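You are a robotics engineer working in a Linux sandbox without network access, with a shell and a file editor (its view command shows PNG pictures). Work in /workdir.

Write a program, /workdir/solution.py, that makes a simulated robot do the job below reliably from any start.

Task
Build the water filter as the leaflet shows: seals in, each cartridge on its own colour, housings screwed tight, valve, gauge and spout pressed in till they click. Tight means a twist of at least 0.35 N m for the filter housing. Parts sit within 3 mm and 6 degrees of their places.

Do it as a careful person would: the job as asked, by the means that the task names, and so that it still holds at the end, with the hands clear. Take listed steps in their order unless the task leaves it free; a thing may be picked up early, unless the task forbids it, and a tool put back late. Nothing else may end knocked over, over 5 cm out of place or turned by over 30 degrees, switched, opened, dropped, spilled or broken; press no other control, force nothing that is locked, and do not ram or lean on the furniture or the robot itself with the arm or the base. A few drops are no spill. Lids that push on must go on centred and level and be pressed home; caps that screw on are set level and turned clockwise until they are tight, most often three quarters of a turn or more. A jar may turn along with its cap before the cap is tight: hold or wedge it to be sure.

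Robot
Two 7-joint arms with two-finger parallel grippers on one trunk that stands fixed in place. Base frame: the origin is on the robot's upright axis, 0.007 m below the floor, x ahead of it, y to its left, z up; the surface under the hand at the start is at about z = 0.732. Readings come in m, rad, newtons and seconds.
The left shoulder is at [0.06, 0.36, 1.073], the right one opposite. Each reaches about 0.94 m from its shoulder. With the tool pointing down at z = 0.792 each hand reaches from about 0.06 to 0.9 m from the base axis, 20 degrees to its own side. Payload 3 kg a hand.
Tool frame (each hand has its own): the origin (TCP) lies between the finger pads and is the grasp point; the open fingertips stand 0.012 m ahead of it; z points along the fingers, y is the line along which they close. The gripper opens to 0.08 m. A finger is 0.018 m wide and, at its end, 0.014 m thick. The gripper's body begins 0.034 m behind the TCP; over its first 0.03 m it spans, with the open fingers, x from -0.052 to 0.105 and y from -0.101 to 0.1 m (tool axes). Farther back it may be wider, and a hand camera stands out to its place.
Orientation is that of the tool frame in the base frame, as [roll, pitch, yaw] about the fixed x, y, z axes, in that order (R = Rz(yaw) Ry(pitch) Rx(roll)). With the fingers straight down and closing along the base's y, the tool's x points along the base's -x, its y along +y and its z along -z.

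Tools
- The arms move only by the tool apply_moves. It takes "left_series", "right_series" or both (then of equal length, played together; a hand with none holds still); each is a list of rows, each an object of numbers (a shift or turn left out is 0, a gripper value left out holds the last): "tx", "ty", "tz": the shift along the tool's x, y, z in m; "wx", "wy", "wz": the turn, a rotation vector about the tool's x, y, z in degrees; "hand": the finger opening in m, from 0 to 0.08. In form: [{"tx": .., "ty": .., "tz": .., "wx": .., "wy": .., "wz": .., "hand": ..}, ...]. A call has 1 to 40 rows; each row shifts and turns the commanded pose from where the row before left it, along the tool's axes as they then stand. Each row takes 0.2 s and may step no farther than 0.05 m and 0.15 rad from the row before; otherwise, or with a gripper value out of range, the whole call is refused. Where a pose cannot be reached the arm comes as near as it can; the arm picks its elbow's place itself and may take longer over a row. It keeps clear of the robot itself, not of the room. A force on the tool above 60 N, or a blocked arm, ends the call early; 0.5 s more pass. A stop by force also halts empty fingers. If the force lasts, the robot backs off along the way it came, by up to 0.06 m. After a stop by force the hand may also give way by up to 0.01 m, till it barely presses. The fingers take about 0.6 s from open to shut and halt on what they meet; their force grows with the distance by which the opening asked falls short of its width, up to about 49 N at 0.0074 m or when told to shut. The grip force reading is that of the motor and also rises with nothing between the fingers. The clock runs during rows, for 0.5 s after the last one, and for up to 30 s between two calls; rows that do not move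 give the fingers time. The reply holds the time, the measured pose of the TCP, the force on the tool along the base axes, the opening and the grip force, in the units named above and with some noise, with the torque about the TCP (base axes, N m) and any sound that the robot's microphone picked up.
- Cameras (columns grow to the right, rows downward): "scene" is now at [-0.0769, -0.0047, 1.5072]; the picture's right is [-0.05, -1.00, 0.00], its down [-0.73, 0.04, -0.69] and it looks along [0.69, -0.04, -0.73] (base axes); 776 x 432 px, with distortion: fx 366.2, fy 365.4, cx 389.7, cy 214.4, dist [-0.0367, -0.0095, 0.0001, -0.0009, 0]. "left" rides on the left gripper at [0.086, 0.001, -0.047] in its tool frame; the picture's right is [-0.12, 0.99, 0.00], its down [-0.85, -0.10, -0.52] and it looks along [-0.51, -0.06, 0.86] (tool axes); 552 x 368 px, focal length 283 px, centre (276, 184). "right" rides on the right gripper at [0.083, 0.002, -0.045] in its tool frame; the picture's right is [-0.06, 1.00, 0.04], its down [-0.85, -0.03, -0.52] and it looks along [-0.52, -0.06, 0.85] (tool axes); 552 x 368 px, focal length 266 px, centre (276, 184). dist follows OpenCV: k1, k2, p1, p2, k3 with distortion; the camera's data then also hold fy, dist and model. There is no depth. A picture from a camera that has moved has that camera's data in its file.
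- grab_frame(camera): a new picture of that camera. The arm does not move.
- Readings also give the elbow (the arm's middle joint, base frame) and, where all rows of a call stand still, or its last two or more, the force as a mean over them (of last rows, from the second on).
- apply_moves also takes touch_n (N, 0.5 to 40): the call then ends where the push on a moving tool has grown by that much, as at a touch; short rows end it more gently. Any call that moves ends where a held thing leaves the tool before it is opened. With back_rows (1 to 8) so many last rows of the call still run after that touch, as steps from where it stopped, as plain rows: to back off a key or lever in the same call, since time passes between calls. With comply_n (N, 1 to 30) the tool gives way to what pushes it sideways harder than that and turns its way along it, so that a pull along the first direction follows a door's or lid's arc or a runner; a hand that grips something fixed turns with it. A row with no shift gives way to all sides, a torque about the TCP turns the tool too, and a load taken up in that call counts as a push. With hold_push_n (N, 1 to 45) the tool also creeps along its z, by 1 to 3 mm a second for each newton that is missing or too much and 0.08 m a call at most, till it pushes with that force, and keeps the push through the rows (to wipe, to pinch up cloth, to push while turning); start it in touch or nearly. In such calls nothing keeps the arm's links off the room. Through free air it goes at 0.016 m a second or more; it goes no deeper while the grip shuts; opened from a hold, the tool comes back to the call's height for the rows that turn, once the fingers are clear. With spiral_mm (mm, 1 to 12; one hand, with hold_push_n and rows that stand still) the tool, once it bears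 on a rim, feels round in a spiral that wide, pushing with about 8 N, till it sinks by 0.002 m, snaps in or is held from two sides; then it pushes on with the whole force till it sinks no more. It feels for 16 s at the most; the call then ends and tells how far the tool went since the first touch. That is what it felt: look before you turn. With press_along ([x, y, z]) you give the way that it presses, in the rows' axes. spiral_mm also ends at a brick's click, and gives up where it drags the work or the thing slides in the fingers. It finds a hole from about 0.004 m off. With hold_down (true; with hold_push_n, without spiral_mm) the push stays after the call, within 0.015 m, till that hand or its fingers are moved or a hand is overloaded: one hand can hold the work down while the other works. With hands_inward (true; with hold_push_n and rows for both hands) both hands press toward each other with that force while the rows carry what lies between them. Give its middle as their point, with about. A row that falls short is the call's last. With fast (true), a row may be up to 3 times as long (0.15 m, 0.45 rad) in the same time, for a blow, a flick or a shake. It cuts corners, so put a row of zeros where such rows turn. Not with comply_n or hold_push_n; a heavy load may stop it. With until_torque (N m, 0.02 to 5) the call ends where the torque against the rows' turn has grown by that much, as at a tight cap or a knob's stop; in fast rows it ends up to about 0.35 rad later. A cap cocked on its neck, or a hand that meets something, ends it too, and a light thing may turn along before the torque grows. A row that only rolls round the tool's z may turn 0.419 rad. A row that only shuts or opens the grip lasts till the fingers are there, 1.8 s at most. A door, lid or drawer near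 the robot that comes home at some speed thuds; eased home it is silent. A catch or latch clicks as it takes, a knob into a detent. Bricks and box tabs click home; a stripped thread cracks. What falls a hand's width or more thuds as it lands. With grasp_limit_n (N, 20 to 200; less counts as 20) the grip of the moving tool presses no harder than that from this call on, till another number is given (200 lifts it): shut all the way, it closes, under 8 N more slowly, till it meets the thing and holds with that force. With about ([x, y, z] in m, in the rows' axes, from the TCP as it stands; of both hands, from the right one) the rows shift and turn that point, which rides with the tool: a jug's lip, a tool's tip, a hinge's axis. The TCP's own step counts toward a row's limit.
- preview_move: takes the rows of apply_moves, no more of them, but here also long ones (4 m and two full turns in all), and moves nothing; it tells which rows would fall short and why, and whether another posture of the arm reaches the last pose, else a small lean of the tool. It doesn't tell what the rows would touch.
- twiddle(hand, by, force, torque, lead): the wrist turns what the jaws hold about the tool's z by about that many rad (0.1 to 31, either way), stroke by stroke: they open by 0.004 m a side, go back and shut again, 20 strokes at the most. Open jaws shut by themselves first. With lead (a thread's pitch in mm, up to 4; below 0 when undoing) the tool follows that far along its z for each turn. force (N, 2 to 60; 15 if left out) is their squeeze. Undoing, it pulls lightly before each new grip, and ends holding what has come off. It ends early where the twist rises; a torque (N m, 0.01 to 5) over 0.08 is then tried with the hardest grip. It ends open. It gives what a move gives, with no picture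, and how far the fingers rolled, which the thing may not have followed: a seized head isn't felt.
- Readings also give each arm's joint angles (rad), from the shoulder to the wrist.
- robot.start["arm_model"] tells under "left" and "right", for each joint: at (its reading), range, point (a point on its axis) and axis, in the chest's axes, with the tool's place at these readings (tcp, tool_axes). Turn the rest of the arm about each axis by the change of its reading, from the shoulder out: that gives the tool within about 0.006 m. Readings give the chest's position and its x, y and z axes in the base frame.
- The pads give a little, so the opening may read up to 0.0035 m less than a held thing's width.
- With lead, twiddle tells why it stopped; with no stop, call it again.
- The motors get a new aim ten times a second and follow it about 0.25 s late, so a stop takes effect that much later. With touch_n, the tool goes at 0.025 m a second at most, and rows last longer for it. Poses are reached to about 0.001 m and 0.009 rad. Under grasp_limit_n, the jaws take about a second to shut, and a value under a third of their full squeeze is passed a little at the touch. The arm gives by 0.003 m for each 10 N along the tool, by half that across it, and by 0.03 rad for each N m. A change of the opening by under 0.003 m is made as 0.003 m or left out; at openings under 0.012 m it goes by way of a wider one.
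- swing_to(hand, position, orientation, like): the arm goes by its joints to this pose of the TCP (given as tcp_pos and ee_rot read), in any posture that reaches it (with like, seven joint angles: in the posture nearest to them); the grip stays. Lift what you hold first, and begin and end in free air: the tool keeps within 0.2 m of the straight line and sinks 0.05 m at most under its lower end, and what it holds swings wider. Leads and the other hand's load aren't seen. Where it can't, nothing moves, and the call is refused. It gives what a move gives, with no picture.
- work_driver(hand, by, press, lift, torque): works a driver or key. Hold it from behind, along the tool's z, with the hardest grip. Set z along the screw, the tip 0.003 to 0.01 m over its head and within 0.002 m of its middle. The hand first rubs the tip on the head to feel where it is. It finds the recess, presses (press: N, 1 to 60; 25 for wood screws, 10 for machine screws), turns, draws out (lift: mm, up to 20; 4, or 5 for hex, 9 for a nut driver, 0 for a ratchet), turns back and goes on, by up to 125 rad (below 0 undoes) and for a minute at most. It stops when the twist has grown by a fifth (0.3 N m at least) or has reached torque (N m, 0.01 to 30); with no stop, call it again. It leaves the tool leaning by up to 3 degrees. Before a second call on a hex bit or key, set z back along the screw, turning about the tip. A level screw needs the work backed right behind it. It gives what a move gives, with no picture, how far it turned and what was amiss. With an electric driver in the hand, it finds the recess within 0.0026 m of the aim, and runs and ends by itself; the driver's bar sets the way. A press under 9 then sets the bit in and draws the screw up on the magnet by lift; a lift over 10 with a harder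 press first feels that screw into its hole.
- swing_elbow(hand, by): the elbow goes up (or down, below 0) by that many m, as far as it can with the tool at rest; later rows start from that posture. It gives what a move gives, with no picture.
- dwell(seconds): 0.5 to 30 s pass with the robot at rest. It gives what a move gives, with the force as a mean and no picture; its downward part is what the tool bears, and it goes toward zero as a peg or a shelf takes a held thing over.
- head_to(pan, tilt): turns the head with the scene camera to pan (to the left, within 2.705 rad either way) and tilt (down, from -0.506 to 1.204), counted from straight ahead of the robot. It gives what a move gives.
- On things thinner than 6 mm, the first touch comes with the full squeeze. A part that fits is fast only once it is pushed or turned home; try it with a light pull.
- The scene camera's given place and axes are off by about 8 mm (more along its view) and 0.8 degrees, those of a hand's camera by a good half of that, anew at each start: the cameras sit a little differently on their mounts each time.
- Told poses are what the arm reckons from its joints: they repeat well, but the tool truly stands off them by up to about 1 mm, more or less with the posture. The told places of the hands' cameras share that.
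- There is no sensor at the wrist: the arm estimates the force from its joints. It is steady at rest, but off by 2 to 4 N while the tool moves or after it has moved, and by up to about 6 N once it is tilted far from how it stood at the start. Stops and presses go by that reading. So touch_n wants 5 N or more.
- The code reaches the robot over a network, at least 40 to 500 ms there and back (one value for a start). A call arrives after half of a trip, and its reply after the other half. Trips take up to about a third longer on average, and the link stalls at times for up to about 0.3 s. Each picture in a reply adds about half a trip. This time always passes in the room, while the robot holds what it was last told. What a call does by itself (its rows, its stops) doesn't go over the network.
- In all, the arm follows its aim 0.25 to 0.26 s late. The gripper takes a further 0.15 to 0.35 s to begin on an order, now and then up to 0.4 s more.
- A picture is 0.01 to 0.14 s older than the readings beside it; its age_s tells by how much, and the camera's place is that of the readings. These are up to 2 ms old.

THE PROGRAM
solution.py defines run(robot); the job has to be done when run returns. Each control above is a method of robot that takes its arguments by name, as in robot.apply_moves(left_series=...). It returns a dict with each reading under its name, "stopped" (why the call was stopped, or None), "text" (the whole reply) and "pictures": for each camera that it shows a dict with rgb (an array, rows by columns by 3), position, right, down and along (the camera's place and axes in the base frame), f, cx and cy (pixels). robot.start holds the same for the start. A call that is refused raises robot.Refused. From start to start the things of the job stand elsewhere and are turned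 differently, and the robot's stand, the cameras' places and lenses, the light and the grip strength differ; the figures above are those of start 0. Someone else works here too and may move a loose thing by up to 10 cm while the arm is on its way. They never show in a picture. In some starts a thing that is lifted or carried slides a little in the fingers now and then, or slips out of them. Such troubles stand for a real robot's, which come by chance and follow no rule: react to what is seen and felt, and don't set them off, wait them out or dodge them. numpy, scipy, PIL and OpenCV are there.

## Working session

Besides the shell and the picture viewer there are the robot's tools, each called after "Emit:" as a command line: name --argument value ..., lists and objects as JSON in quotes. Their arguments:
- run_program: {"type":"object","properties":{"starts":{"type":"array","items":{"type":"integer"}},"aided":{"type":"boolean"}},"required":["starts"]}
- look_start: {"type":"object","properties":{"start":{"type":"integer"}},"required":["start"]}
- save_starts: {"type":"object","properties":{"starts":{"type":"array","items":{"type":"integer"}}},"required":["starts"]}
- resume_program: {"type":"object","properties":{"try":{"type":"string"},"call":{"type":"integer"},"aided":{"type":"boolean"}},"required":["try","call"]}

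Start 0 reads:
t: 0.0
left_tcp_pos: [0.5224, 0.2074, 1.0876]
left_ee_rot: [3.14, 0.0, 3.138]
left_contact_force: [0.0, 0.0, 0.0]
left_ft_torque: [0.0, 0.0, 0.0]
left_width: 0.0802
left_grip_force: 0.2
left_joint angles: [0.202, -0.194, 0.112, 2.244, 0.021, 1.091, 0.298]
left_elbow: [0.077, 0.347, 1.399]
right_tcp_pos: [0.5725, -0.2343, 0.9942]
right_ee_rot: [3.141, -0.002, 3.142]
right_contact_force: [0.0, 0.0, 0.0]
right_ft_torque: [0.0, 0.0, 0.0]
right_width: 0.0802
right_grip_force: 0.1
right_joint angles: [0.155, 0.035, 0.086, 2.238, -0.003, 0.871, 0.243]
right_elbow: [0.151, -0.339, 1.386]
chest position: [-0.0001, -0.0, 1.073]
chest axes: [[1.0, 0.0002, 0.0], [-0.0002, 1.0, 0.0], [0.0, 0.0, 1.0]]
head pan, tilt: [-0.054, 0.813]
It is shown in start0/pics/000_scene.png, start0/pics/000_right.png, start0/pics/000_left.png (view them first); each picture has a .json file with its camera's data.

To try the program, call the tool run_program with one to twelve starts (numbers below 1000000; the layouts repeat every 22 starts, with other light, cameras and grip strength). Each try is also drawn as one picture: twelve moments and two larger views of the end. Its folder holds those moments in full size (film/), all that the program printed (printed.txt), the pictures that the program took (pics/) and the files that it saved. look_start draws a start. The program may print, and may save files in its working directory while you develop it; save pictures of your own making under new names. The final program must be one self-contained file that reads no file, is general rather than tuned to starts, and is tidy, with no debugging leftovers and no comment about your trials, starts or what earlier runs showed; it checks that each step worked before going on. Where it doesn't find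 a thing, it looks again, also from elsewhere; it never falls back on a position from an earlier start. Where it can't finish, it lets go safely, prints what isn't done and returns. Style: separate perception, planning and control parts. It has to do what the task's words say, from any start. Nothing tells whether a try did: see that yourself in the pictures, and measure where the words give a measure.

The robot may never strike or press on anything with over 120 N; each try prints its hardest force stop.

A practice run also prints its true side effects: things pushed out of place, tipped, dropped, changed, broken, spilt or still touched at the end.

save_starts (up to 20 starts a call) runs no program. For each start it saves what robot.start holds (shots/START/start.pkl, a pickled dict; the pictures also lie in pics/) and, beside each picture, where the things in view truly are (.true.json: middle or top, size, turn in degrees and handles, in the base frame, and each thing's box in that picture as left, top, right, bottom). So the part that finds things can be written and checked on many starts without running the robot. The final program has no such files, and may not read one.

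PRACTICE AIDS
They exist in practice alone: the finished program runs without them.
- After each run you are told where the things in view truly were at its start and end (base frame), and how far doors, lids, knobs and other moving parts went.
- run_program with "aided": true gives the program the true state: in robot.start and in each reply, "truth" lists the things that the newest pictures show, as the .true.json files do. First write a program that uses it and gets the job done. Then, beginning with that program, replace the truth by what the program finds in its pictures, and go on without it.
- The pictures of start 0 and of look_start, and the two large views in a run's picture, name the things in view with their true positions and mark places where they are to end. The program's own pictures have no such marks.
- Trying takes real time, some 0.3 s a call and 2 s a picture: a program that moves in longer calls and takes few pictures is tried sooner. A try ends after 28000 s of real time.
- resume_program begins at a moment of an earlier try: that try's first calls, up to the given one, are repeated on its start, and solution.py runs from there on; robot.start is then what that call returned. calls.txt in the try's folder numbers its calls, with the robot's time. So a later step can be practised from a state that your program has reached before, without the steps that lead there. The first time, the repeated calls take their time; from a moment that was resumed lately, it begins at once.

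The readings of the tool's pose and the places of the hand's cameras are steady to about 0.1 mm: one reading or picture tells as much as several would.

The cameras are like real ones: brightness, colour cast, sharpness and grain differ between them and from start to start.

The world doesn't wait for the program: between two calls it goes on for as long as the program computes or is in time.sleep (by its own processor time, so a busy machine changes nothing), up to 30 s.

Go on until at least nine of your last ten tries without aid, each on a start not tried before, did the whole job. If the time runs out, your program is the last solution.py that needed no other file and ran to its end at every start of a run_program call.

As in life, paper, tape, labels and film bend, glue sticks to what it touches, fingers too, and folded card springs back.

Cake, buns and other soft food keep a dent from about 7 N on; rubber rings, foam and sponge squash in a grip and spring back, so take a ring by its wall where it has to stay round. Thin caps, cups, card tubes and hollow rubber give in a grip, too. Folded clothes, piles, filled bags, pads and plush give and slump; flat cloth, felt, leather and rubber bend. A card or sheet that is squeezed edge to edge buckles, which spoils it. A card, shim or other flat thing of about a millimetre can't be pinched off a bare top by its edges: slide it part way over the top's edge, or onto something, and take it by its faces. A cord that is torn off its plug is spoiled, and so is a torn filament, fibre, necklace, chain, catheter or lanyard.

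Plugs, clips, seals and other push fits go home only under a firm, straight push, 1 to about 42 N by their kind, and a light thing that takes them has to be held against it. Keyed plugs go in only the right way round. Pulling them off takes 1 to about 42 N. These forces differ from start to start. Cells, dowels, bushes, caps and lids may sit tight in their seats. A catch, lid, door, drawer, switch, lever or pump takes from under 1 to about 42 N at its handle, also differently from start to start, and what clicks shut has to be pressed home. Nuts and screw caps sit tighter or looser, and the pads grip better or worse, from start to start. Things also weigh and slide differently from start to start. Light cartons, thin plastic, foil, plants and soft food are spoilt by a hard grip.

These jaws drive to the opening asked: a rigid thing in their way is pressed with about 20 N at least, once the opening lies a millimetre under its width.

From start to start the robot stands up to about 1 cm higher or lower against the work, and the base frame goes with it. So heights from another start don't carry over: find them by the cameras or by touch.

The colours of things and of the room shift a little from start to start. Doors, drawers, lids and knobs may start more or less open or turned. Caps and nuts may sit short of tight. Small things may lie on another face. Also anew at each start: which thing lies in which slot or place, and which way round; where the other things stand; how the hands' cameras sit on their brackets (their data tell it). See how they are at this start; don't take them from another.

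```bash
cd /workdir; ls -laR . | head -60; cat start0/pics/*.json; nproc; free -g; python3 -V
```

```text
.:
total 16
drwxr-xr-x  4 agent agent 4096 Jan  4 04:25 .
drwxr-xr-x 22 root  root  4096 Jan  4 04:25 ..
drwxr-xr-x  2 agent agent 4096 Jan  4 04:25 pics
drwxr-xr-x  3 agent agent 4096 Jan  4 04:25 start0

./pics:
total 8
drwxr-xr-x 2 agent agent 4096 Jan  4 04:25 .
drwxr-xr-x 4 agent agent 4096 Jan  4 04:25 ..

./start0:
total 12
drwxr-xr-x 3 agent agent 4096 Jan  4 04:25 .
drwxr-xr-x 4 agent agent 4096 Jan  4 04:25 ..
drwxr-xr-x 2 agent agent 4096 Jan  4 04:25 pics

./start0/pics:
total 1076
drwxr-xr-x 2 agent agent   4096 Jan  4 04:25 .
drwxr-xr-x 3 agent agent   4096 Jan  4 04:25 ..
-rw-r--r-- 1 agent agent    195 Jan  1  1970 000_left.json
-rw-r--r-- 1 agent agent 296994 Jan  1  1970 000_left.png
-rw-r--r-- 1 agent agent    199 Jan  1  1970 000_right.json
-rw-r--r-- 1 agent agent 282413 Jan  1  1970 000_right.png
-rw-r--r-- 1 agent agent    280 Jan  1  1970 000_scene.json
-rw-r--r-- 1 agent agent 499176 Jan  1  1970 000_scene.png
{"position": [0.4368, 0.2084, 1.1348], "right": [0.123, 0.9924, 0.004], "down": [0.8513, -0.1075, 0.5135], "along": [0.5101, -0.0597, -0.8581], "f": 282.7, "cx": 276.0, "cy": 184.0, "age_s": 0.1}{"position": [0.4891, -0.2333, 1.0394], "right": [0.0563, 0.9976, -0.0387], "down": [0.8553, -0.0282, 0.5173], "along": [0.515, -0.0622, -0.855], "f": 266.0, "cx": 276.0, "cy": 184.0, "age_s": 0.081}{"position": [-0.0769, -0.0047, 1.5072], "right": [-0.0536, -0.9986, 0.0], "down": [-0.7253, 0.039, -0.6874], "along": [0.6864, -0.0369, -0.7263], "f": 366.2, "cx": 389.7, "cy": 214.4, "fy": 365.4, "dist": [-0.0367, -0.0095, 0.0001, -0.0009, 0], "model": "radial", "age_s": 0.091}2
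               total        used        free      shared  buff/cache   available
Mem:               3           0           3           0           0           3
Swap:              0           0           0
Python 3.13.15
```

View /workdir/start0/pics/000_scene.png

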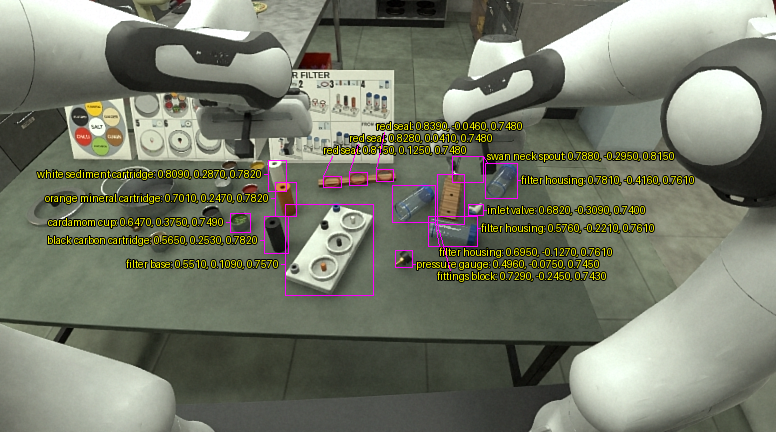

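View /workdir/start0/pics/000_right.png

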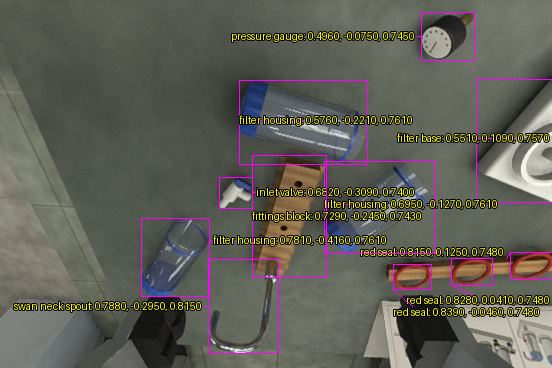

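View /workdir/start0/pics/000_left.png

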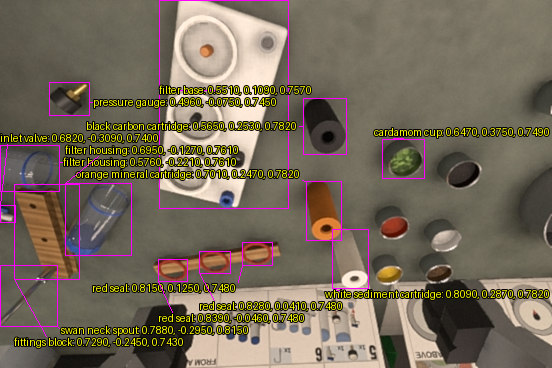

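Emit:
save_starts --starts '[0,1,2,3,4,5,6,7,8,9,10,11]'

```text
shots/0: start.pkl, pics/000_scene.true.json, pics/000_right.true.json, pics/000_left.true.json
shots/1: start.pkl, pics/000_scene.true.json, pics/000_right.true.json, pics/000_left.true.json
shots/2: start.pkl, pics/000_scene.true.json, pics/000_right.true.json, pics/000_left.true.json
shots/3: start.pkl, pics/000_scene.true.json, pics/000_right.true.json, pics/000_left.true.json
shots/4: start.pkl, pics/000_scene.true.json, pics/000_right.true.json, pics/000_left.true.json
shots/5: start.pkl, pics/000_scene.true.json, pics/000_right.true.json, pics/000_left.true.json
shots/6: start.pkl, pics/000_scene.true.json, pics/000_right.true.json, pics/000_left.true.json
shots/7: start.pkl, pics/000_scene.true.json, pics/000_right.true.json, pics/000_left.true.json
shots/8: start.pkl, pics/000_scene.true.json, pics/000_right.true.json, pics/000_left.true.json
shots/9: start.pkl, pics/000_scene.true.json, pics/000_right.true.json, pics/000_left.true.json
shots/10: start.pkl, pics/000_scene.true.json, pics/000_right.true.json, pics/000_left.true.json
shots/11: start.pkl, pics/000_scene.true.json, pics/000_right.true.json, pics/000_left.true.json
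```

Emit:
look_start --start 1

```text
t: 0.0
left_tcp_pos: [0.5141, 0.2534, 0.9721]
left_ee_rot: [3.141, 0.0, 3.142]
left_contact_force: [0.0, 0.0, 0.0]
left_ft_torque: [0.0, 0.0, 0.0]
left_width: 0.0799
left_grip_force: 0.1
left_joint angles: [0.147, -0.099, 0.084, 2.466, 0.012, 0.777, 0.222]
left_elbow: [0.1091, 0.346, 1.3959]
right_tcp_pos: [0.6385, -0.2834, 1.0673]
right_ee_rot: [3.142, 0.0, -3.142]
right_contact_force: [0.0, 0.0, 0.0]
right_ft_torque: [0.0, 0.0, 0.0]
right_width: 0.0799
right_grip_force: 0.1
right_joint angles: [0.096, 0.112, 0.037, 1.939, -0.005, 1.093, 0.134]
right_elbow: [0.1759, -0.3461, 1.378]
chest position: [-0.0001, -0.0002, 1.0731]
chest axes: [[1.0, 0.0, 0.0], [0.0, 1.0, 0.0], [0.0, 0.0, 1.0]]
head pan, tilt: [0.002, 0.841]
pictures: runs/002_start1/pics/000_scene.png, runs/002_start1/pics/000_right.png, runs/002_start1/pics/000_left.png
```

```bash
cd /workdir; cat shots/0/pics/000_scene.true.json; echo; python3 -c "
import pickle
s=pickle.load(open('shots/0/start.pkl','rb'))
for k,v in s.items():
    if k=='pictures':
        for c,p in v.items(): print(c,{a:(b if a!='rgb' else b.shape) for a,b in p.items()})
    else: print(k,repr(v))
"; pip list 2>/dev/null
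```

```text
{"time_s": 0.0, "things": [{"name": "filter base", "centre": [0.551, 0.109, 0.757], "size": [0.27, 0.128, 0.05], "yaw": 156.0, "tilt": 0, "foot_top_z": [0.732, 0.782], "box": [285, 204, 373, 295]}, {"name": "red seal", "centre": [0.815, 0.125, 0.748], "size": [0.057, 0.057, 0.004], "yaw": 16.0, "tilt": 0, "foot_top_z": [0.746, 0.75], "box": [323, 176, 341, 187]}, {"name": "white sediment cartridge", "centre": [0.809, 0.287, 0.782], "size": [0.04, 0.038, 0.1], "yaw": -25.0, "tilt": 0, "foot_top_z": [0.732, 0.832], "box": [268, 160, 286, 191]}, {"name": "red seal", "centre": [0.828, 0.041, 0.748], "size": [0.057, 0.057, 0.004], "yaw": -172.0, "tilt": 0, "foot_top_z": [0.746, 0.75], "box": [349, 172, 367, 185]}, {"name": "black carbon cartridge", "centre": [0.565, 0.253, 0.782], "size": [0.04, 0.038, 0.1], "yaw": -127.0, "tilt": 0, "foot_top_z": [0.732, 0.832], "box": [264, 216, 288, 253]}, {"name": "red seal", "centre": [0.839, -0.046, 0.748], "size": [0.057, 0.057, 0.004], "yaw": 169.0, "tilt": 0, "foot_top_z": [0.746, 0.75], "box": [376, 169, 393, 181]}, {"name": "orange mineral cartridge", "centre": [0.701, 0.247, 0.782], "size": [0.04, 0.038, 0.1], "yaw": 111.0, "tilt": 0, "foot_top_z": [0.732, 0.832], "box": [275, 182, 296, 216]}, {"name": "filter housing", "centre": [0.576, -0.221, 0.761], "size": [0.058, 0.057, 0.128], "yaw": -19.0, "tilt": 90, "foot_top_z": [0.732, 0.789], "box": [428, 216, 477, 246]}, {"name": "filter housing", "centre": [0.695, -0.127, 0.761], "size": [0.058, 0.057, 0.128], "yaw": 43.0, "tilt": 90, "foot_top_z": [0.732, 0.789], "box": [392, 185, 435, 222]}, {"name": "filter housing", "centre": [0.781, -0.416, 0.761], "size": [0.058, 0.057, 0.128], "yaw": 54.0, "tilt": 90, "foot_top_z": [0.732, 0.789], "box": [485, 163, 517, 198]}, {"name":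 "inlet valve", "centre": [0.682, -0.309, 0.74], "size": [0.033, 0.018, 0.053], "yaw": -130.0, "tilt": 90, "foot_top_z": [0.729, 0.751], "box": [468, 204, 483, 215]}, {"name": "pressure gauge", "centre": [0.496, -0.075, 0.745], "size": [0.034, 0.034, 0.044], "yaw": 140.0, "tilt": 66, "foot_top_z": [0.718, 0.772], "box": [395, 250, 412, 267]}, {"name": "swan neck spout", "centre": [0.788, -0.295, 0.815], "size": [0.073, 0.018, 0.156], "yaw": -107.0, "tilt": 3, "foot_top_z": [0.736, 0.894], "box": [452, 156, 483, 182]}, {"name": "fittings block", "centre": [0.729, -0.245, 0.743], "size": [0.06, 0.2, 0.022], "yaw": -107.0, "tilt": 0, "foot_top_z": [0.732, 0.754], "box": [437, 174, 464, 224]}, {"name": "cardamom cup", "centre": [0.647, 0.375, 0.749], "size": [0.05, 0.05, 0.034], "yaw": 15.0, "tilt": 0, "foot_top_z": [0.732, 0.766], "box": [230, 213, 250, 232]}]}
stopped None
text 't: 0.0\nleft_tcp_pos: [0.5224, 0.2074, 1.0876]\nleft_ee_rot: [3.14, 0.0, 3.138]\nleft_contact_force: [0.0, 0.0, 0.0]\nleft_ft_torque: [0.0, 0.0, 0.0]\nleft_width: 0.0802\nleft_grip_force: 0.2\nleft_joint angles: [0.202, -0.194, 0.112, 2.244, 0.021, 1.091, 0.298]\nleft_elbow: [0.077, 0.347, 1.399]\nright_tcp_pos: [0.5725, -0.2343, 0.9942]\nright_ee_rot: [3.141, -0.002, 3.142]\nright_contact_force: [0.0, 0.0, 0.0]\nright_ft_torque: [0.0, 0.0, 0.0]\nright_width: 0.0802\nright_grip_force: 0.1\nright_joint angles: [0.155, 0.035, 0.086, 2.238, -0.003, 0.871, 0.243]\nright_elbow: [0.151, -0.339, 1.386]\nchest position: [-0.0001, -0.0, 1.073]\nchest axes: [[1.0, 0.0002, 0.0], [-0.0002, 1.0, 0.0], [0.0, 0.0, 1.0]]\nhead pan, tilt: [-0.054, 0.813]'
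t 0.0
left_tcp_pos [0.5224, 0.2074, 1.0876]
left_ee_rot [3.14, 0.0, 3.138]
left_contact_force [0.0, 0.0, 0.0]
left_ft_torque [0.0, 0.0, 0.0]
left_width 0.0802
left_grip_force 0.2
left_joint angles [0.202, -0.194, 0.112, 2.244, 0.021, 1.091, 0.298]
left_elbow [0.077, 0.347, 1.399]
right_tcp_pos [0.5725, -0.2343, 0.9942]
right_ee_rot [3.141, -0.002, 3.142]
right_contact_force [0.0, 0.0, 0.0]
right_ft_torque [0.0, 0.0, 0.0]
right_width 0.0802
right_grip_force 0.1
right_joint angles [0.155, 0.035, 0.086, 2.238, -0.003, 0.871, 0.243]
right_elbow [0.151, -0.339, 1.386]
chest position [-0.0001, -0.0, 1.073]
chest axes [[1.0, 0.0002, 0.0], [-0.0002, 1.0, 0.0], [0.0, 0.0, 1.0]]
head pan, tilt [-0.054, 0.813]
scene {'position': array([-0.0769, -0.0047,  1.5072]), 'right': array([-0.0536, -0.9986,  0.    ]), 'down': array([-0.7253,  0.039 , -0.6874]), 'along': array([ 0.6864, -0.0369, -0.7263]), 'f': 366.2, 'cx': 389.7, 'cy': 214.4, 'fy': 365.4, 'dist': array([-0.0367, -0.0095,  0.0001, -0.0009,  0.    ]), 'model': 'radial', 'age_s': 0.091, 'rgb': (432, 776, 3)}
right {'position': array([ 0.4891, -0.2333,  1.0394]), 'right': array([ 0.0563,  0.9976, -0.0387]), 'down': array([ 0.8553, -0.0282,  0.5173]), 'along': array([ 0.515 , -0.0622, -0.855 ]), 'f': 266.0, 'cx': 276.0, 'cy': 184.0, 'age_s': 0.081, 'rgb': (368, 552, 3)}
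left {'position': array([0.4368, 0.2084, 1.1348]), 'right': array([0.123 , 0.9924, 0.004 ]), 'down': array([ 0.8513, -0.1075,  0.5135]), 'along': array([ 0.5101, -0.0597, -0.8581]), 'f': 282.7, 'cx': 276.0, 'cy': 184.0, 'age_s': 0.1, 'rgb': (368, 552, 3)}
arm_model {'left': {'at': [0.20211, -0.19356, 0.11205, 2.24397, 0.02147, 1.09048, 0.29897], 'range': [[-2.86234, 2.86234], [-1.72788, 1.72788], [-2.86234, 2.86234], [0.10472, 3.03687], [-2.86234, 2.86234], [-0.57596, 3.12414], [-3.64774, 2.07694]], 'point': [[0.06, 0.36, 0.0], [0.06, 0.36, 0.0], [0.0005, 0.3722, 0.3101], [0.0774, 0.347, 0.3259], [0.4384, 0.2329, 0.2214], [0.4384, 0.2329, 0.2214], [0.5225, 0.207, 0.1144]], 'axis': [[0.0, 0.0, -1.0], [0.2007, 0.9797, 0.0], [0.1884, -0.0386, -0.9813], [0.307, 0.9515, 0.0215], [-0.8468, 0.2627, 0.4624], [0.2976, 0.9547, 0.0025], [-0.0004, -0.0025, 1.0]], 'slides': [False, False, False, False, False, False, False], 'tcp': [0.5225, 0.2072, 0.0144], 'tool_axes': [[-1.0, 0.0031, -0.0004], [0.0031, 1.0, 0.0025], [0.0004, 0.0025, -1.0]]}, 'right': {'at': [0.15499, 0.03473, 0.08587, 2.23734, -0.00349, 0.87092, 0.24312], 'range': [[-2.86234, 2.86234], [-1.72788, 1.72788], [-2.86234, 2.86234], [0.10472, 3.03687], [-2.86234, 2.86234], [-0.57596, 3.12414], [-3.64774, 2.07694]], 'point': [[0.06, -0.36, 0.0], [0.06, -0.36, 0.0], [0.0708, -0.3583, 0.3158], [0.1509, -0.3386, 0.313], [0.4874, -0.2554, 0.1283], [0.4874, -0.2554, 0.1283], [0.5727, -0.2342, 0.0212]], 'axis': [[0.0, 0.0, 1.0], [-0.1544, 0.988, 0.0], [0.0343, 0.0054, 0.9994], [-0.2386, 0.9711, 0.003], [0.7416, 0.1842, -0.6451], [-0.2408, 0.9706, 0.0003], [-0.0013, 0.0, -1.0]], 'slides': [False, False, False, False, False, False, False], 'tcp': [0.5725, -0.2342, -0.0788], 'tool_axes': [[-1.0, -0.0001, 0.0013], [-0.0001, 1.0, 0.0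], [-0.0013, 0.0, -1.0]]}}
```

View /workdir/runs/002_start1/pics/000_scene.png

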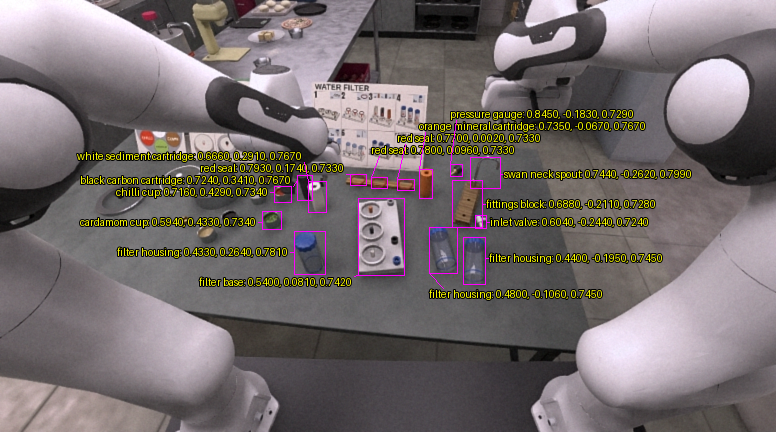

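Emit:
save_starts --starts '[12,13,14,15,16,17,18,19,20,21]'

```text
shots/12: start.pkl, pics/000_scene.true.json, pics/000_right.true.json, pics/000_left.true.json
shots/13: start.pkl, pics/000_scene.true.json, pics/000_right.true.json, pics/000_left.true.json
shots/14: start.pkl, pics/000_scene.true.json, pics/000_right.true.json, pics/000_left.true.json
shots/15: start.pkl, pics/000_scene.true.json, pics/000_right.true.json, pics/000_left.true.json
shots/16: start.pkl, pics/000_scene.true.json, pics/000_right.true.json, pics/000_left.true.json
shots/17: start.pkl, pics/000_scene.true.json, pics/000_right.true.json, pics/000_left.true.json
shots/18: start.pkl, pics/000_scene.true.json, pics/000_right.true.json, pics/000_left.true.json
shots/19: start.pkl, pics/000_scene.true.json, pics/000_right.true.json, pics/000_left.true.json
shots/20: start.pkl, pics/000_scene.true.json, pics/000_right.true.json, pics/000_left.true.json
shots/21: start.pkl, pics/000_scene.true.json, pics/000_right.true.json, pics/000_left.true.json
```

```bash
cd /workdir; mkdir -p dev; cat > dev/layouts.py <<'E'
import json,glob,pickle
for s in range(22):
    things={}
    for c in ('scene','left','right'):
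        for t in json.load(open(f'shots/{s}/pics/000_{c}.true.json'))['things']:
            things[(t['name'],tuple(t['centre']))]=t
    print('== start',s)
    line=[]
    for (n,c),t in sorted(things.items()):
        if 'cup' in n: continue
        line.append(f"{n.split()[-1][:5] if 'cartr' not in n else n[:3]}({c[0]:.2f},{c[1]:.2f},{c[2]:.3f} y{t['yaw']:.0f} t{t['tilt']})")
    print('  '+' '.join(line))
E
python3 dev/layouts.py
```

```text
== start 0
  bla(0.56,0.25,0.782 y-127 t0) base(0.55,0.11,0.757 y156 t0) housi(0.58,-0.22,0.761 y-19 t90) housi(0.69,-0.13,0.761 y43 t90) housi(0.78,-0.42,0.761 y54 t90) block(0.73,-0.24,0.743 y-107 t0) valve(0.68,-0.31,0.740 y-130 t90) ora(0.70,0.25,0.782 y111 t0) gauge(0.50,-0.07,0.745 y140 t66) seal(0.81,0.12,0.748 y16 t0) seal(0.83,0.04,0.748 y-172 t0) seal(0.84,-0.05,0.748 y169 t0) spout(0.79,-0.29,0.815 y-107 t3) whi(0.81,0.29,0.782 y-25 t0)
== start 1
  bla(0.72,0.34,0.767 y-125 t0) base(0.54,0.08,0.742 y6 t0) housi(0.43,0.26,0.781 y-160 t0) housi(0.44,-0.20,0.745 y81 t90) housi(0.48,-0.11,0.745 y98 t90) block(0.69,-0.21,0.728 y-109 t0) valve(0.60,-0.24,0.724 y98 t90) ora(0.73,-0.07,0.767 y159 t0) gauge(0.84,-0.18,0.729 y101 t66) seal(0.77,0.00,0.733 y179 t0) seal(0.78,0.10,0.733 y172 t0) seal(0.79,0.17,0.733 y-174 t0) spout(0.74,-0.26,0.799 y-109 t3) whi(0.67,0.29,0.767 y157 t0)
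== start 2
  bla(0.72,0.39,0.784 y-147 t0) base(0.57,0.21,0.759 y-119 t0) housi(0.48,0.01,0.762 y-79 t90) housi(0.54,-0.18,0.762 y3 t90) housi(0.76,-0.18,0.762 y58 t90) block(0.76,-0.11,0.745 y-97 t0) valve(0.75,-0.06,0.744 y69 t90) ora(0.81,0.37,0.784 y-50 t0) gauge(0.75,0.02,0.747 y33 t66) seal(0.75,0.11,0.750 y-21 t0) seal(0.77,0.20,0.750 y-4 t0) seal(0.79,0.28,0.750 y154 t0) spout(0.82,-0.15,0.817 y-97 t3) whi(0.55,0.43,0.784 y-177 t0)
== start 3
  bla(0.85,-0.01,0.782 y67 t0) base(0.53,-0.20,0.757 y174 t0) housi(0.64,-0.00,0.796 y147 t0) housi(0.72,-0.39,0.760 y-130 t90) housi(0.80,-0.53,0.760 y-29 t90) block(0.64,-0.48,0.743 y-113 t0) valve(0.61,-0.56,0.740 y-94 t90) ora(0.61,-0.32,0.782 y-133 t0) gauge(0.46,-0.36,0.745 y-2 t66) seal(0.76,-0.25,0.748 y-17 t0) seal(0.78,-0.17,0.748 y-17 t0) seal(0.81,-0.09,0.748 y-17 t0) spout(0.69,-0.53,0.815 y-113 t3) whi(0.71,0.03,0.782 y-141 t0)
== start 4
  bla(0.72,0.06,0.781 y33 t0) base(0.66,-0.16,0.756 y-89 t0) housi(0.46,-0.41,0.760 y-4 t90) housi(0.57,-0.34,0.760 y44 t90) housi(0.76,-0.37,0.760 y-107 t90) valve(0.69,-0.45,0.739 y-97 t90) ora(0.54,-0.04,0.781 y24 t0) gauge(0.51,-0.53,0.749 y-114 t92) seal(0.81,-0.24,0.747 y10 t0) seal(0.81,-0.16,0.747 y-1 t0) seal(0.83,-0.07,0.747 y-168 t0) spout(0.78,-0.57,0.814 y-103 t3) whi(0.82,0.04,0.781 y112 t0)
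== start 5
  bla(0.59,0.22,0.781 y123 t0) base(0.56,0.06,0.756 y-170 t0) housi(0.49,-0.09,0.760 y124 t90) housi(0.63,-0.22,0.760 y88 t90) housi(0.84,-0.17,0.760 y-164 t90) valve(0.77,-0.41,0.739 y27 t90) ora(0.71,0.23,0.781 y-135 t0) gauge(0.68,-0.11,0.744 y132 t66) seal(0.74,0.14,0.747 y30 t0) seal(0.78,0.06,0.747 y-174 t0) seal(0.81,-0.01,0.747 y-158 t0) spout(0.84,-0.33,0.814 y-81 t3) whi(0.78,0.20,0.781 y-83 t0)
== start 6
  bla(0.44,0.01,0.768 y-37 t0) base(0.63,-0.11,0.743 y-108 t0) housi(0.39,-0.31,0.746 y-90 t90) housi(0.46,-0.17,0.746 y5 t90) housi(0.58,-0.56,0.746 y-104 t90) block(0.68,-0.41,0.729 y-94 t0) valve(0.66,-0.32,0.726 y-95 t90) ora(0.55,0.14,0.768 y-153 t0) gauge(0.56,-0.32,0.731 y-73 t66) seal(0.72,-0.20,0.734 y145 t0) seal(0.75,-0.12,0.734 y-28 t0) seal(0.78,-0.04,0.734 y-35 t0) rest(0.74,-0.13,0.725 y-112 t0) spout(0.74,-0.44,0.801 y-94 t3) whi(0.70,0.06,0.768 y111 t0)
== start 7
  bla(0.81,-0.20,0.779 y144 t0) base(0.71,-0.17,0.754 y78 t0) housi(0.39,0.17,0.757 y-78 t90) housi(0.63,0.30,0.757 y99 t90) housi(0.85,-0.07,0.757 y9 t90) block(0.57,0.15,0.740 y108 t0) valve(0.74,0.10,0.737 y-90 t90) leafl(0.40,-0.14,0.862 y93 t0) ora(0.58,-0.35,0.779 y-11 t0) gauge(0.82,0.09,0.742 y-59 t66) seal(0.57,-0.10,0.745 y-11 t0) seal(0.57,-0.27,0.745 y-2 t0) seal(0.57,-0.19,0.745 y-172 t0) rest(0.57,-0.19,0.736 y91 t0) spout(0.50,0.15,0.812 y108 t3) whi(0.46,-0.43,0.779 y79 t0)
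== start 8
  bla(0.93,-0.35,0.781 y39 t0) base(0.72,-0.17,0.756 y88 t0) housi(0.42,0.15,0.759 y-94 t90) housi(0.69,0.28,0.759 y-58 t90) housi(0.79,0.04,0.759 y97 t90) block(0.65,0.14,0.742 y102 t0) valve(0.64,0.07,0.739 y-72 t90) leafl(0.42,-0.18,0.864 y95 t0) ora(0.59,-0.33,0.781 y5 t0) gauge(0.50,0.24,0.744 y-105 t65) seal(0.56,-0.06,0.747 y177 t0) seal(0.58,-0.15,0.747 y-7 t0) seal(0.61,-0.24,0.747 y-155 t0) spout(0.58,0.15,0.814 y102 t3) whi(0.88,-0.10,0.781 y-63 t0)
== start 9
  bla(0.78,-0.40,0.782 y16 t0) base(0.71,-0.17,0.757 y97 t0) housi(0.57,0.03,0.760 y124 t90) housi(0.68,0.32,0.760 y-131 t90) housi(0.81,0.12,0.760 y159 t90) block(0.56,0.14,0.743 y93 t0) valve(0.41,0.14,0.739 y19 t90) leafl(0.39,-0.16,0.864 y90 t0) ora(0.57,-0.34,0.782 y117 t0) gauge(0.67,0.06,0.744 y101 t66) seal(0.57,-0.24,0.748 y-23 t0) seal(0.58,-0.15,0.748 y-170 t0) seal(0.58,-0.07,0.748 y6 t0) rest(0.58,-0.15,0.739 y85 t0) spout(0.49,0.17,0.814 y93 t3) whi(0.86,-0.27,0.782 y172 t0)
== start 10
  bla(0.86,-0.15,0.767 y41 t0) base(0.59,0.01,0.742 y-14 t0) housi(0.70,0.15,0.781 y175 t0) housi(0.78,-0.13,0.746 y-9 t90) housi(0.95,-0.21,0.746 y-105 t90) valve(0.71,-0.23,0.725 y165 t90) ora(0.70,0.27,0.767 y149 t0) gauge(0.65,-0.16,0.734 y-25 t92) seal(0.77,0.21,0.733 y-155 t0) seal(0.77,0.12,0.733 y-152 t0) seal(0.79,0.04,0.733 y-11 t0) spout(0.83,-0.30,0.800 y-74 t3) whi(0.54,0.22,0.767 y165 t0)
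== start 11
  bla(0.71,-0.12,0.767 y96 t0) base(0.53,0.08,0.742 y-12 t0) housi(0.51,-0.11,0.746 y108 t90) housi(0.53,0.29,0.781 y175 t0) housi(0.87,-0.17,0.746 y32 t90) block(0.64,-0.22,0.728 y-125 t0) valve(0.52,-0.05,0.725 y-162 t90) ora(0.72,0.33,0.767 y117 t0) gauge(0.77,-0.19,0.730 y-127 t66) seal(0.71,0.05,0.733 y-172 t0) seal(0.73,0.14,0.733 y-43 t0) seal(0.75,0.21,0.733 y3 t0) spout(0.68,-0.29,0.800 y-125 t3) whi(0.80,0.11,0.767 y-126 t0)
== start 12
  bla(0.77,-0.27,0.784 y-88 t0) base(0.45,-0.04,0.759 y-93 t0) housi(0.49,-0.33,0.762 y-129 t90) housi(0.67,-0.23,0.762 y-170 t90) housi(0.72,0.19,0.798 y-176 t0) block(0.67,-0.41,0.745 y-90 t0) valve(0.66,-0.09,0.741 y-98 t90) ora(0.67,0.09,0.784 y166 t0) gauge(0.56,-0.27,0.746 y-140 t66) seal(0.72,-0.04,0.750 y144 t0) seal(0.76,0.03,0.750 y-13 t0) seal(0.80,0.11,0.750 y-12 t0) spout(0.73,-0.45,0.816 y-90 t3) whi(0.60,0.18,0.784 y-81 t0)
== start 13
  bla(0.94,-0.16,0.783 y-109 t0) base(0.79,-0.05,0.758 y121 t0) housi(0.58,0.08,0.797 y16 t0) housi(0.69,0.11,0.762 y120 t90) housi(0.90,0.18,0.762 y78 t90) block(0.64,0.22,0.744 y94 t0) valve(0.66,0.32,0.741 y-148 t90) leafl(0.54,-0.25,0.866 y106 t0) ora(0.74,-0.26,0.783 y31 t0) gauge(0.75,0.28,0.746 y151 t66) seal(0.62,-0.02,0.749 y-168 t0) seal(0.66,-0.10,0.749 y-119 t0) seal(0.70,-0.18,0.749 y32 t0) rest(0.66,-0.10,0.740 y117 t0) spout(0.57,0.25,0.816 y94 t3) whi(0.92,0.10,0.783 y178 t0)
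== start 14
  bla(0.74,0.17,0.785 y155 t0) base(0.49,-0.03,0.760 y-55 t0) housi(0.52,0.20,0.799 y174 t0) housi(0.66,-0.45,0.763 y-151 t90) housi(0.69,-0.18,0.763 y-9 t90) block(0.72,-0.32,0.746 y-92 t0) valve(0.78,-0.20,0.743 y64 t90) ora(0.60,-0.24,0.785 y-178 t0) gauge(0.48,-0.26,0.748 y2 t66) seal(0.76,0.09,0.751 y-174 t0) seal(0.78,0.00,0.751 y18 t0) seal(0.80,-0.08,0.751 y-145 t0) spout(0.79,-0.35,0.818 y-92 t3) whi(0.65,0.20,0.785 y-59 t0)
== start 15
  bla(0.56,0.19,0.779 y76 t0) base(0.54,0.06,0.754 y18 t0) housi(0.46,-0.28,0.757 y48 t90) housi(0.59,-0.10,0.757 y99 t90) housi(0.74,-0.20,0.757 y73 t90) block(0.70,-0.28,0.740 y-93 t0) valve(0.69,-0.36,0.737 y43 t90) ora(0.69,0.25,0.779 y-83 t0) gauge(0.57,-0.20,0.742 y-44 t66) seal(0.74,0.06,0.745 y-33 t0) seal(0.74,-0.10,0.745 y-167 t0) seal(0.74,-0.01,0.745 y-165 t0) spout(0.77,-0.32,0.812 y-93 t3) whi(0.59,0.28,0.779 y-166 t0)
== start 16
  bla(0.52,-0.34,0.768 y-94 t0) base(0.79,-0.29,0.743 y3 t0) housi(0.31,0.12,0.746 y171 t90) housi(0.69,-0.03,0.746 y40 t90) housi(0.84,0.03,0.746 y-136 t90) block(0.59,0.10,0.729 y108 t0) valve(0.74,0.21,0.725 y-115 t90) ora(0.67,-0.41,0.768 y-137 t0) gauge(0.69,-0.15,0.731 y-163 t65) seal(0.55,-0.18,0.734 y37 t0) seal(0.58,-0.27,0.734 y-129 t0) seal(0.61,-0.34,0.734 y6 t0) rest(0.58,-0.26,0.725 y110 t0) spout(0.52,0.11,0.800 y108 t3) whi(0.80,-0.42,0.768 y-172 t0)
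== start 17
  bla(0.44,0.29,0.777 y-145 t0) base(0.68,0.19,0.752 y-84 t0) housi(0.49,0.11,0.755 y157 t90) housi(0.50,-0.06,0.755 y18 t90) housi(0.63,-0.04,0.755 y58 t90) valve(0.86,-0.23,0.735 y56 t90) ora(0.62,0.38,0.777 y32 t0) gauge(0.79,-0.00,0.740 y-56 t65) seal(0.79,0.30,0.743 y29 t0) seal(0.80,0.22,0.743 y166 t0) seal(0.80,0.14,0.743 y-9 t0) spout(0.91,-0.09,0.810 y-69 t3) whi(0.82,0.48,0.777 y7 t0)
== start 18
  bla(0.75,0.28,0.766 y26 t0) base(0.48,0.16,0.741 y-17 t0) housi(0.44,-0.26,0.744 y-77 t90) housi(0.63,-0.05,0.744 y70 t90) housi(0.82,-0.10,0.780 y152 t0) block(0.68,-0.19,0.727 y-90 t0) valve(0.42,-0.03,0.724 y-168 t90) ora(0.67,0.33,0.766 y112 t0) gauge(0.74,-0.09,0.729 y-68 t66) seal(0.71,0.01,0.732 y-166 t0) seal(0.71,0.10,0.732 y-22 t0) seal(0.72,0.19,0.732 y-15 t0) spout(0.75,-0.22,0.799 y-90 t3) whi(0.59,0.33,0.766 y53 t0)
== start 19
  bla(0.88,0.04,0.769 y151 t0) base(0.76,-0.08,0.744 y118 t0) housi(0.53,0.35,0.747 y106 t90) housi(0.69,0.13,0.747 y107 t90) housi(0.93,0.12,0.747 y-92 t90) block(0.62,0.22,0.730 y95 t0) valve(0.86,0.22,0.727 y-118 t90) leafl(0.47,-0.15,0.852 y99 t0) ora(0.68,-0.30,0.769 y-179 t0) gauge(0.57,0.11,0.732 y18 t66) seal(0.58,-0.01,0.735 y-153 t0) seal(0.60,-0.10,0.735 y7 t0) seal(0.62,-0.17,0.735 y22 t0) rest(0.60,-0.10,0.726 y103 t0) spout(0.55,0.24,0.802 y95 t3) whi(0.76,-0.27,0.769 y164 t0)
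== start 20
  bla(0.64,-0.29,0.774 y-179 t0) base(0.88,-0.16,0.749 y-77 t0) housi(0.38,0.09,0.752 y-117 t90) housi(0.63,-0.07,0.752 y39 t90) housi(0.75,0.07,0.752 y174 t90) block(0.57,0.07,0.735 y110 t0) valve(0.48,-0.04,0.732 y-55 t90) ora(0.70,-0.17,0.774 y78 t0) gauge(0.67,0.19,0.737 y-111 t66) seal(0.53,-0.15,0.740 y-167 t0) seal(0.54,-0.23,0.740 y15 t0) seal(0.55,-0.32,0.740 y177 t0) spout(0.50,0.08,0.807 y110 t3) whi(0.52,-0.41,0.774 y55 t0)
== start 21
  bla(0.54,0.27,0.775 y-173 t0) base(0.43,0.06,0.750 y79 t0) housi(0.39,-0.20,0.753 y-55 t90) housi(0.59,0.03,0.753 y41 t90) housi(0.60,0.14,0.753 y-155 t90) block(0.72,-0.18,0.736 y-112 t0) valve(0.51,-0.33,0.732 y-68 t90) ora(0.76,0.23,0.775 y49 t0) gauge(0.55,-0.17,0.737 y-173 t66) seal(0.74,-0.06,0.741 y-167 t0) seal(0.75,0.11,0.741 y165 t0) seal(0.75,0.03,0.741 y17 t0) spout(0.77,-0.23,0.807 y-112 t3) whi(0.66,0.27,0.775 y3 t0)
```

```bash
cd /workdir; cat > dev/mont.py <<'E'
import pickle,numpy as np,cv2,sys
ims=[]
for s in range(22):
    p=pickle.load(open(f'shots/{s}/start.pkl','rb'))['pictures']['scene']['rgb']
    im=cv2.resize(p[50:340,130:620],None,fx=1.6,fy=1.6,interpolation=cv2.INTER_CUBIC)
    im=np.ascontiguousarray(im[...,::-1]); cv2.putText(im,str(s),(5,30),0,1,(0,255,255),2); ims.append(im)
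ims+= [ims[0]*0]*2
for k in range(4):
    g=ims[k*6:k*6+6]
    cv2.imwrite(f'dev/m{k}.png',np.vstack([np.hstack(g[i*2:i*2+2]) for i in range(3)]))
E
python3 dev/mont.py
```

```text
(no output)
```

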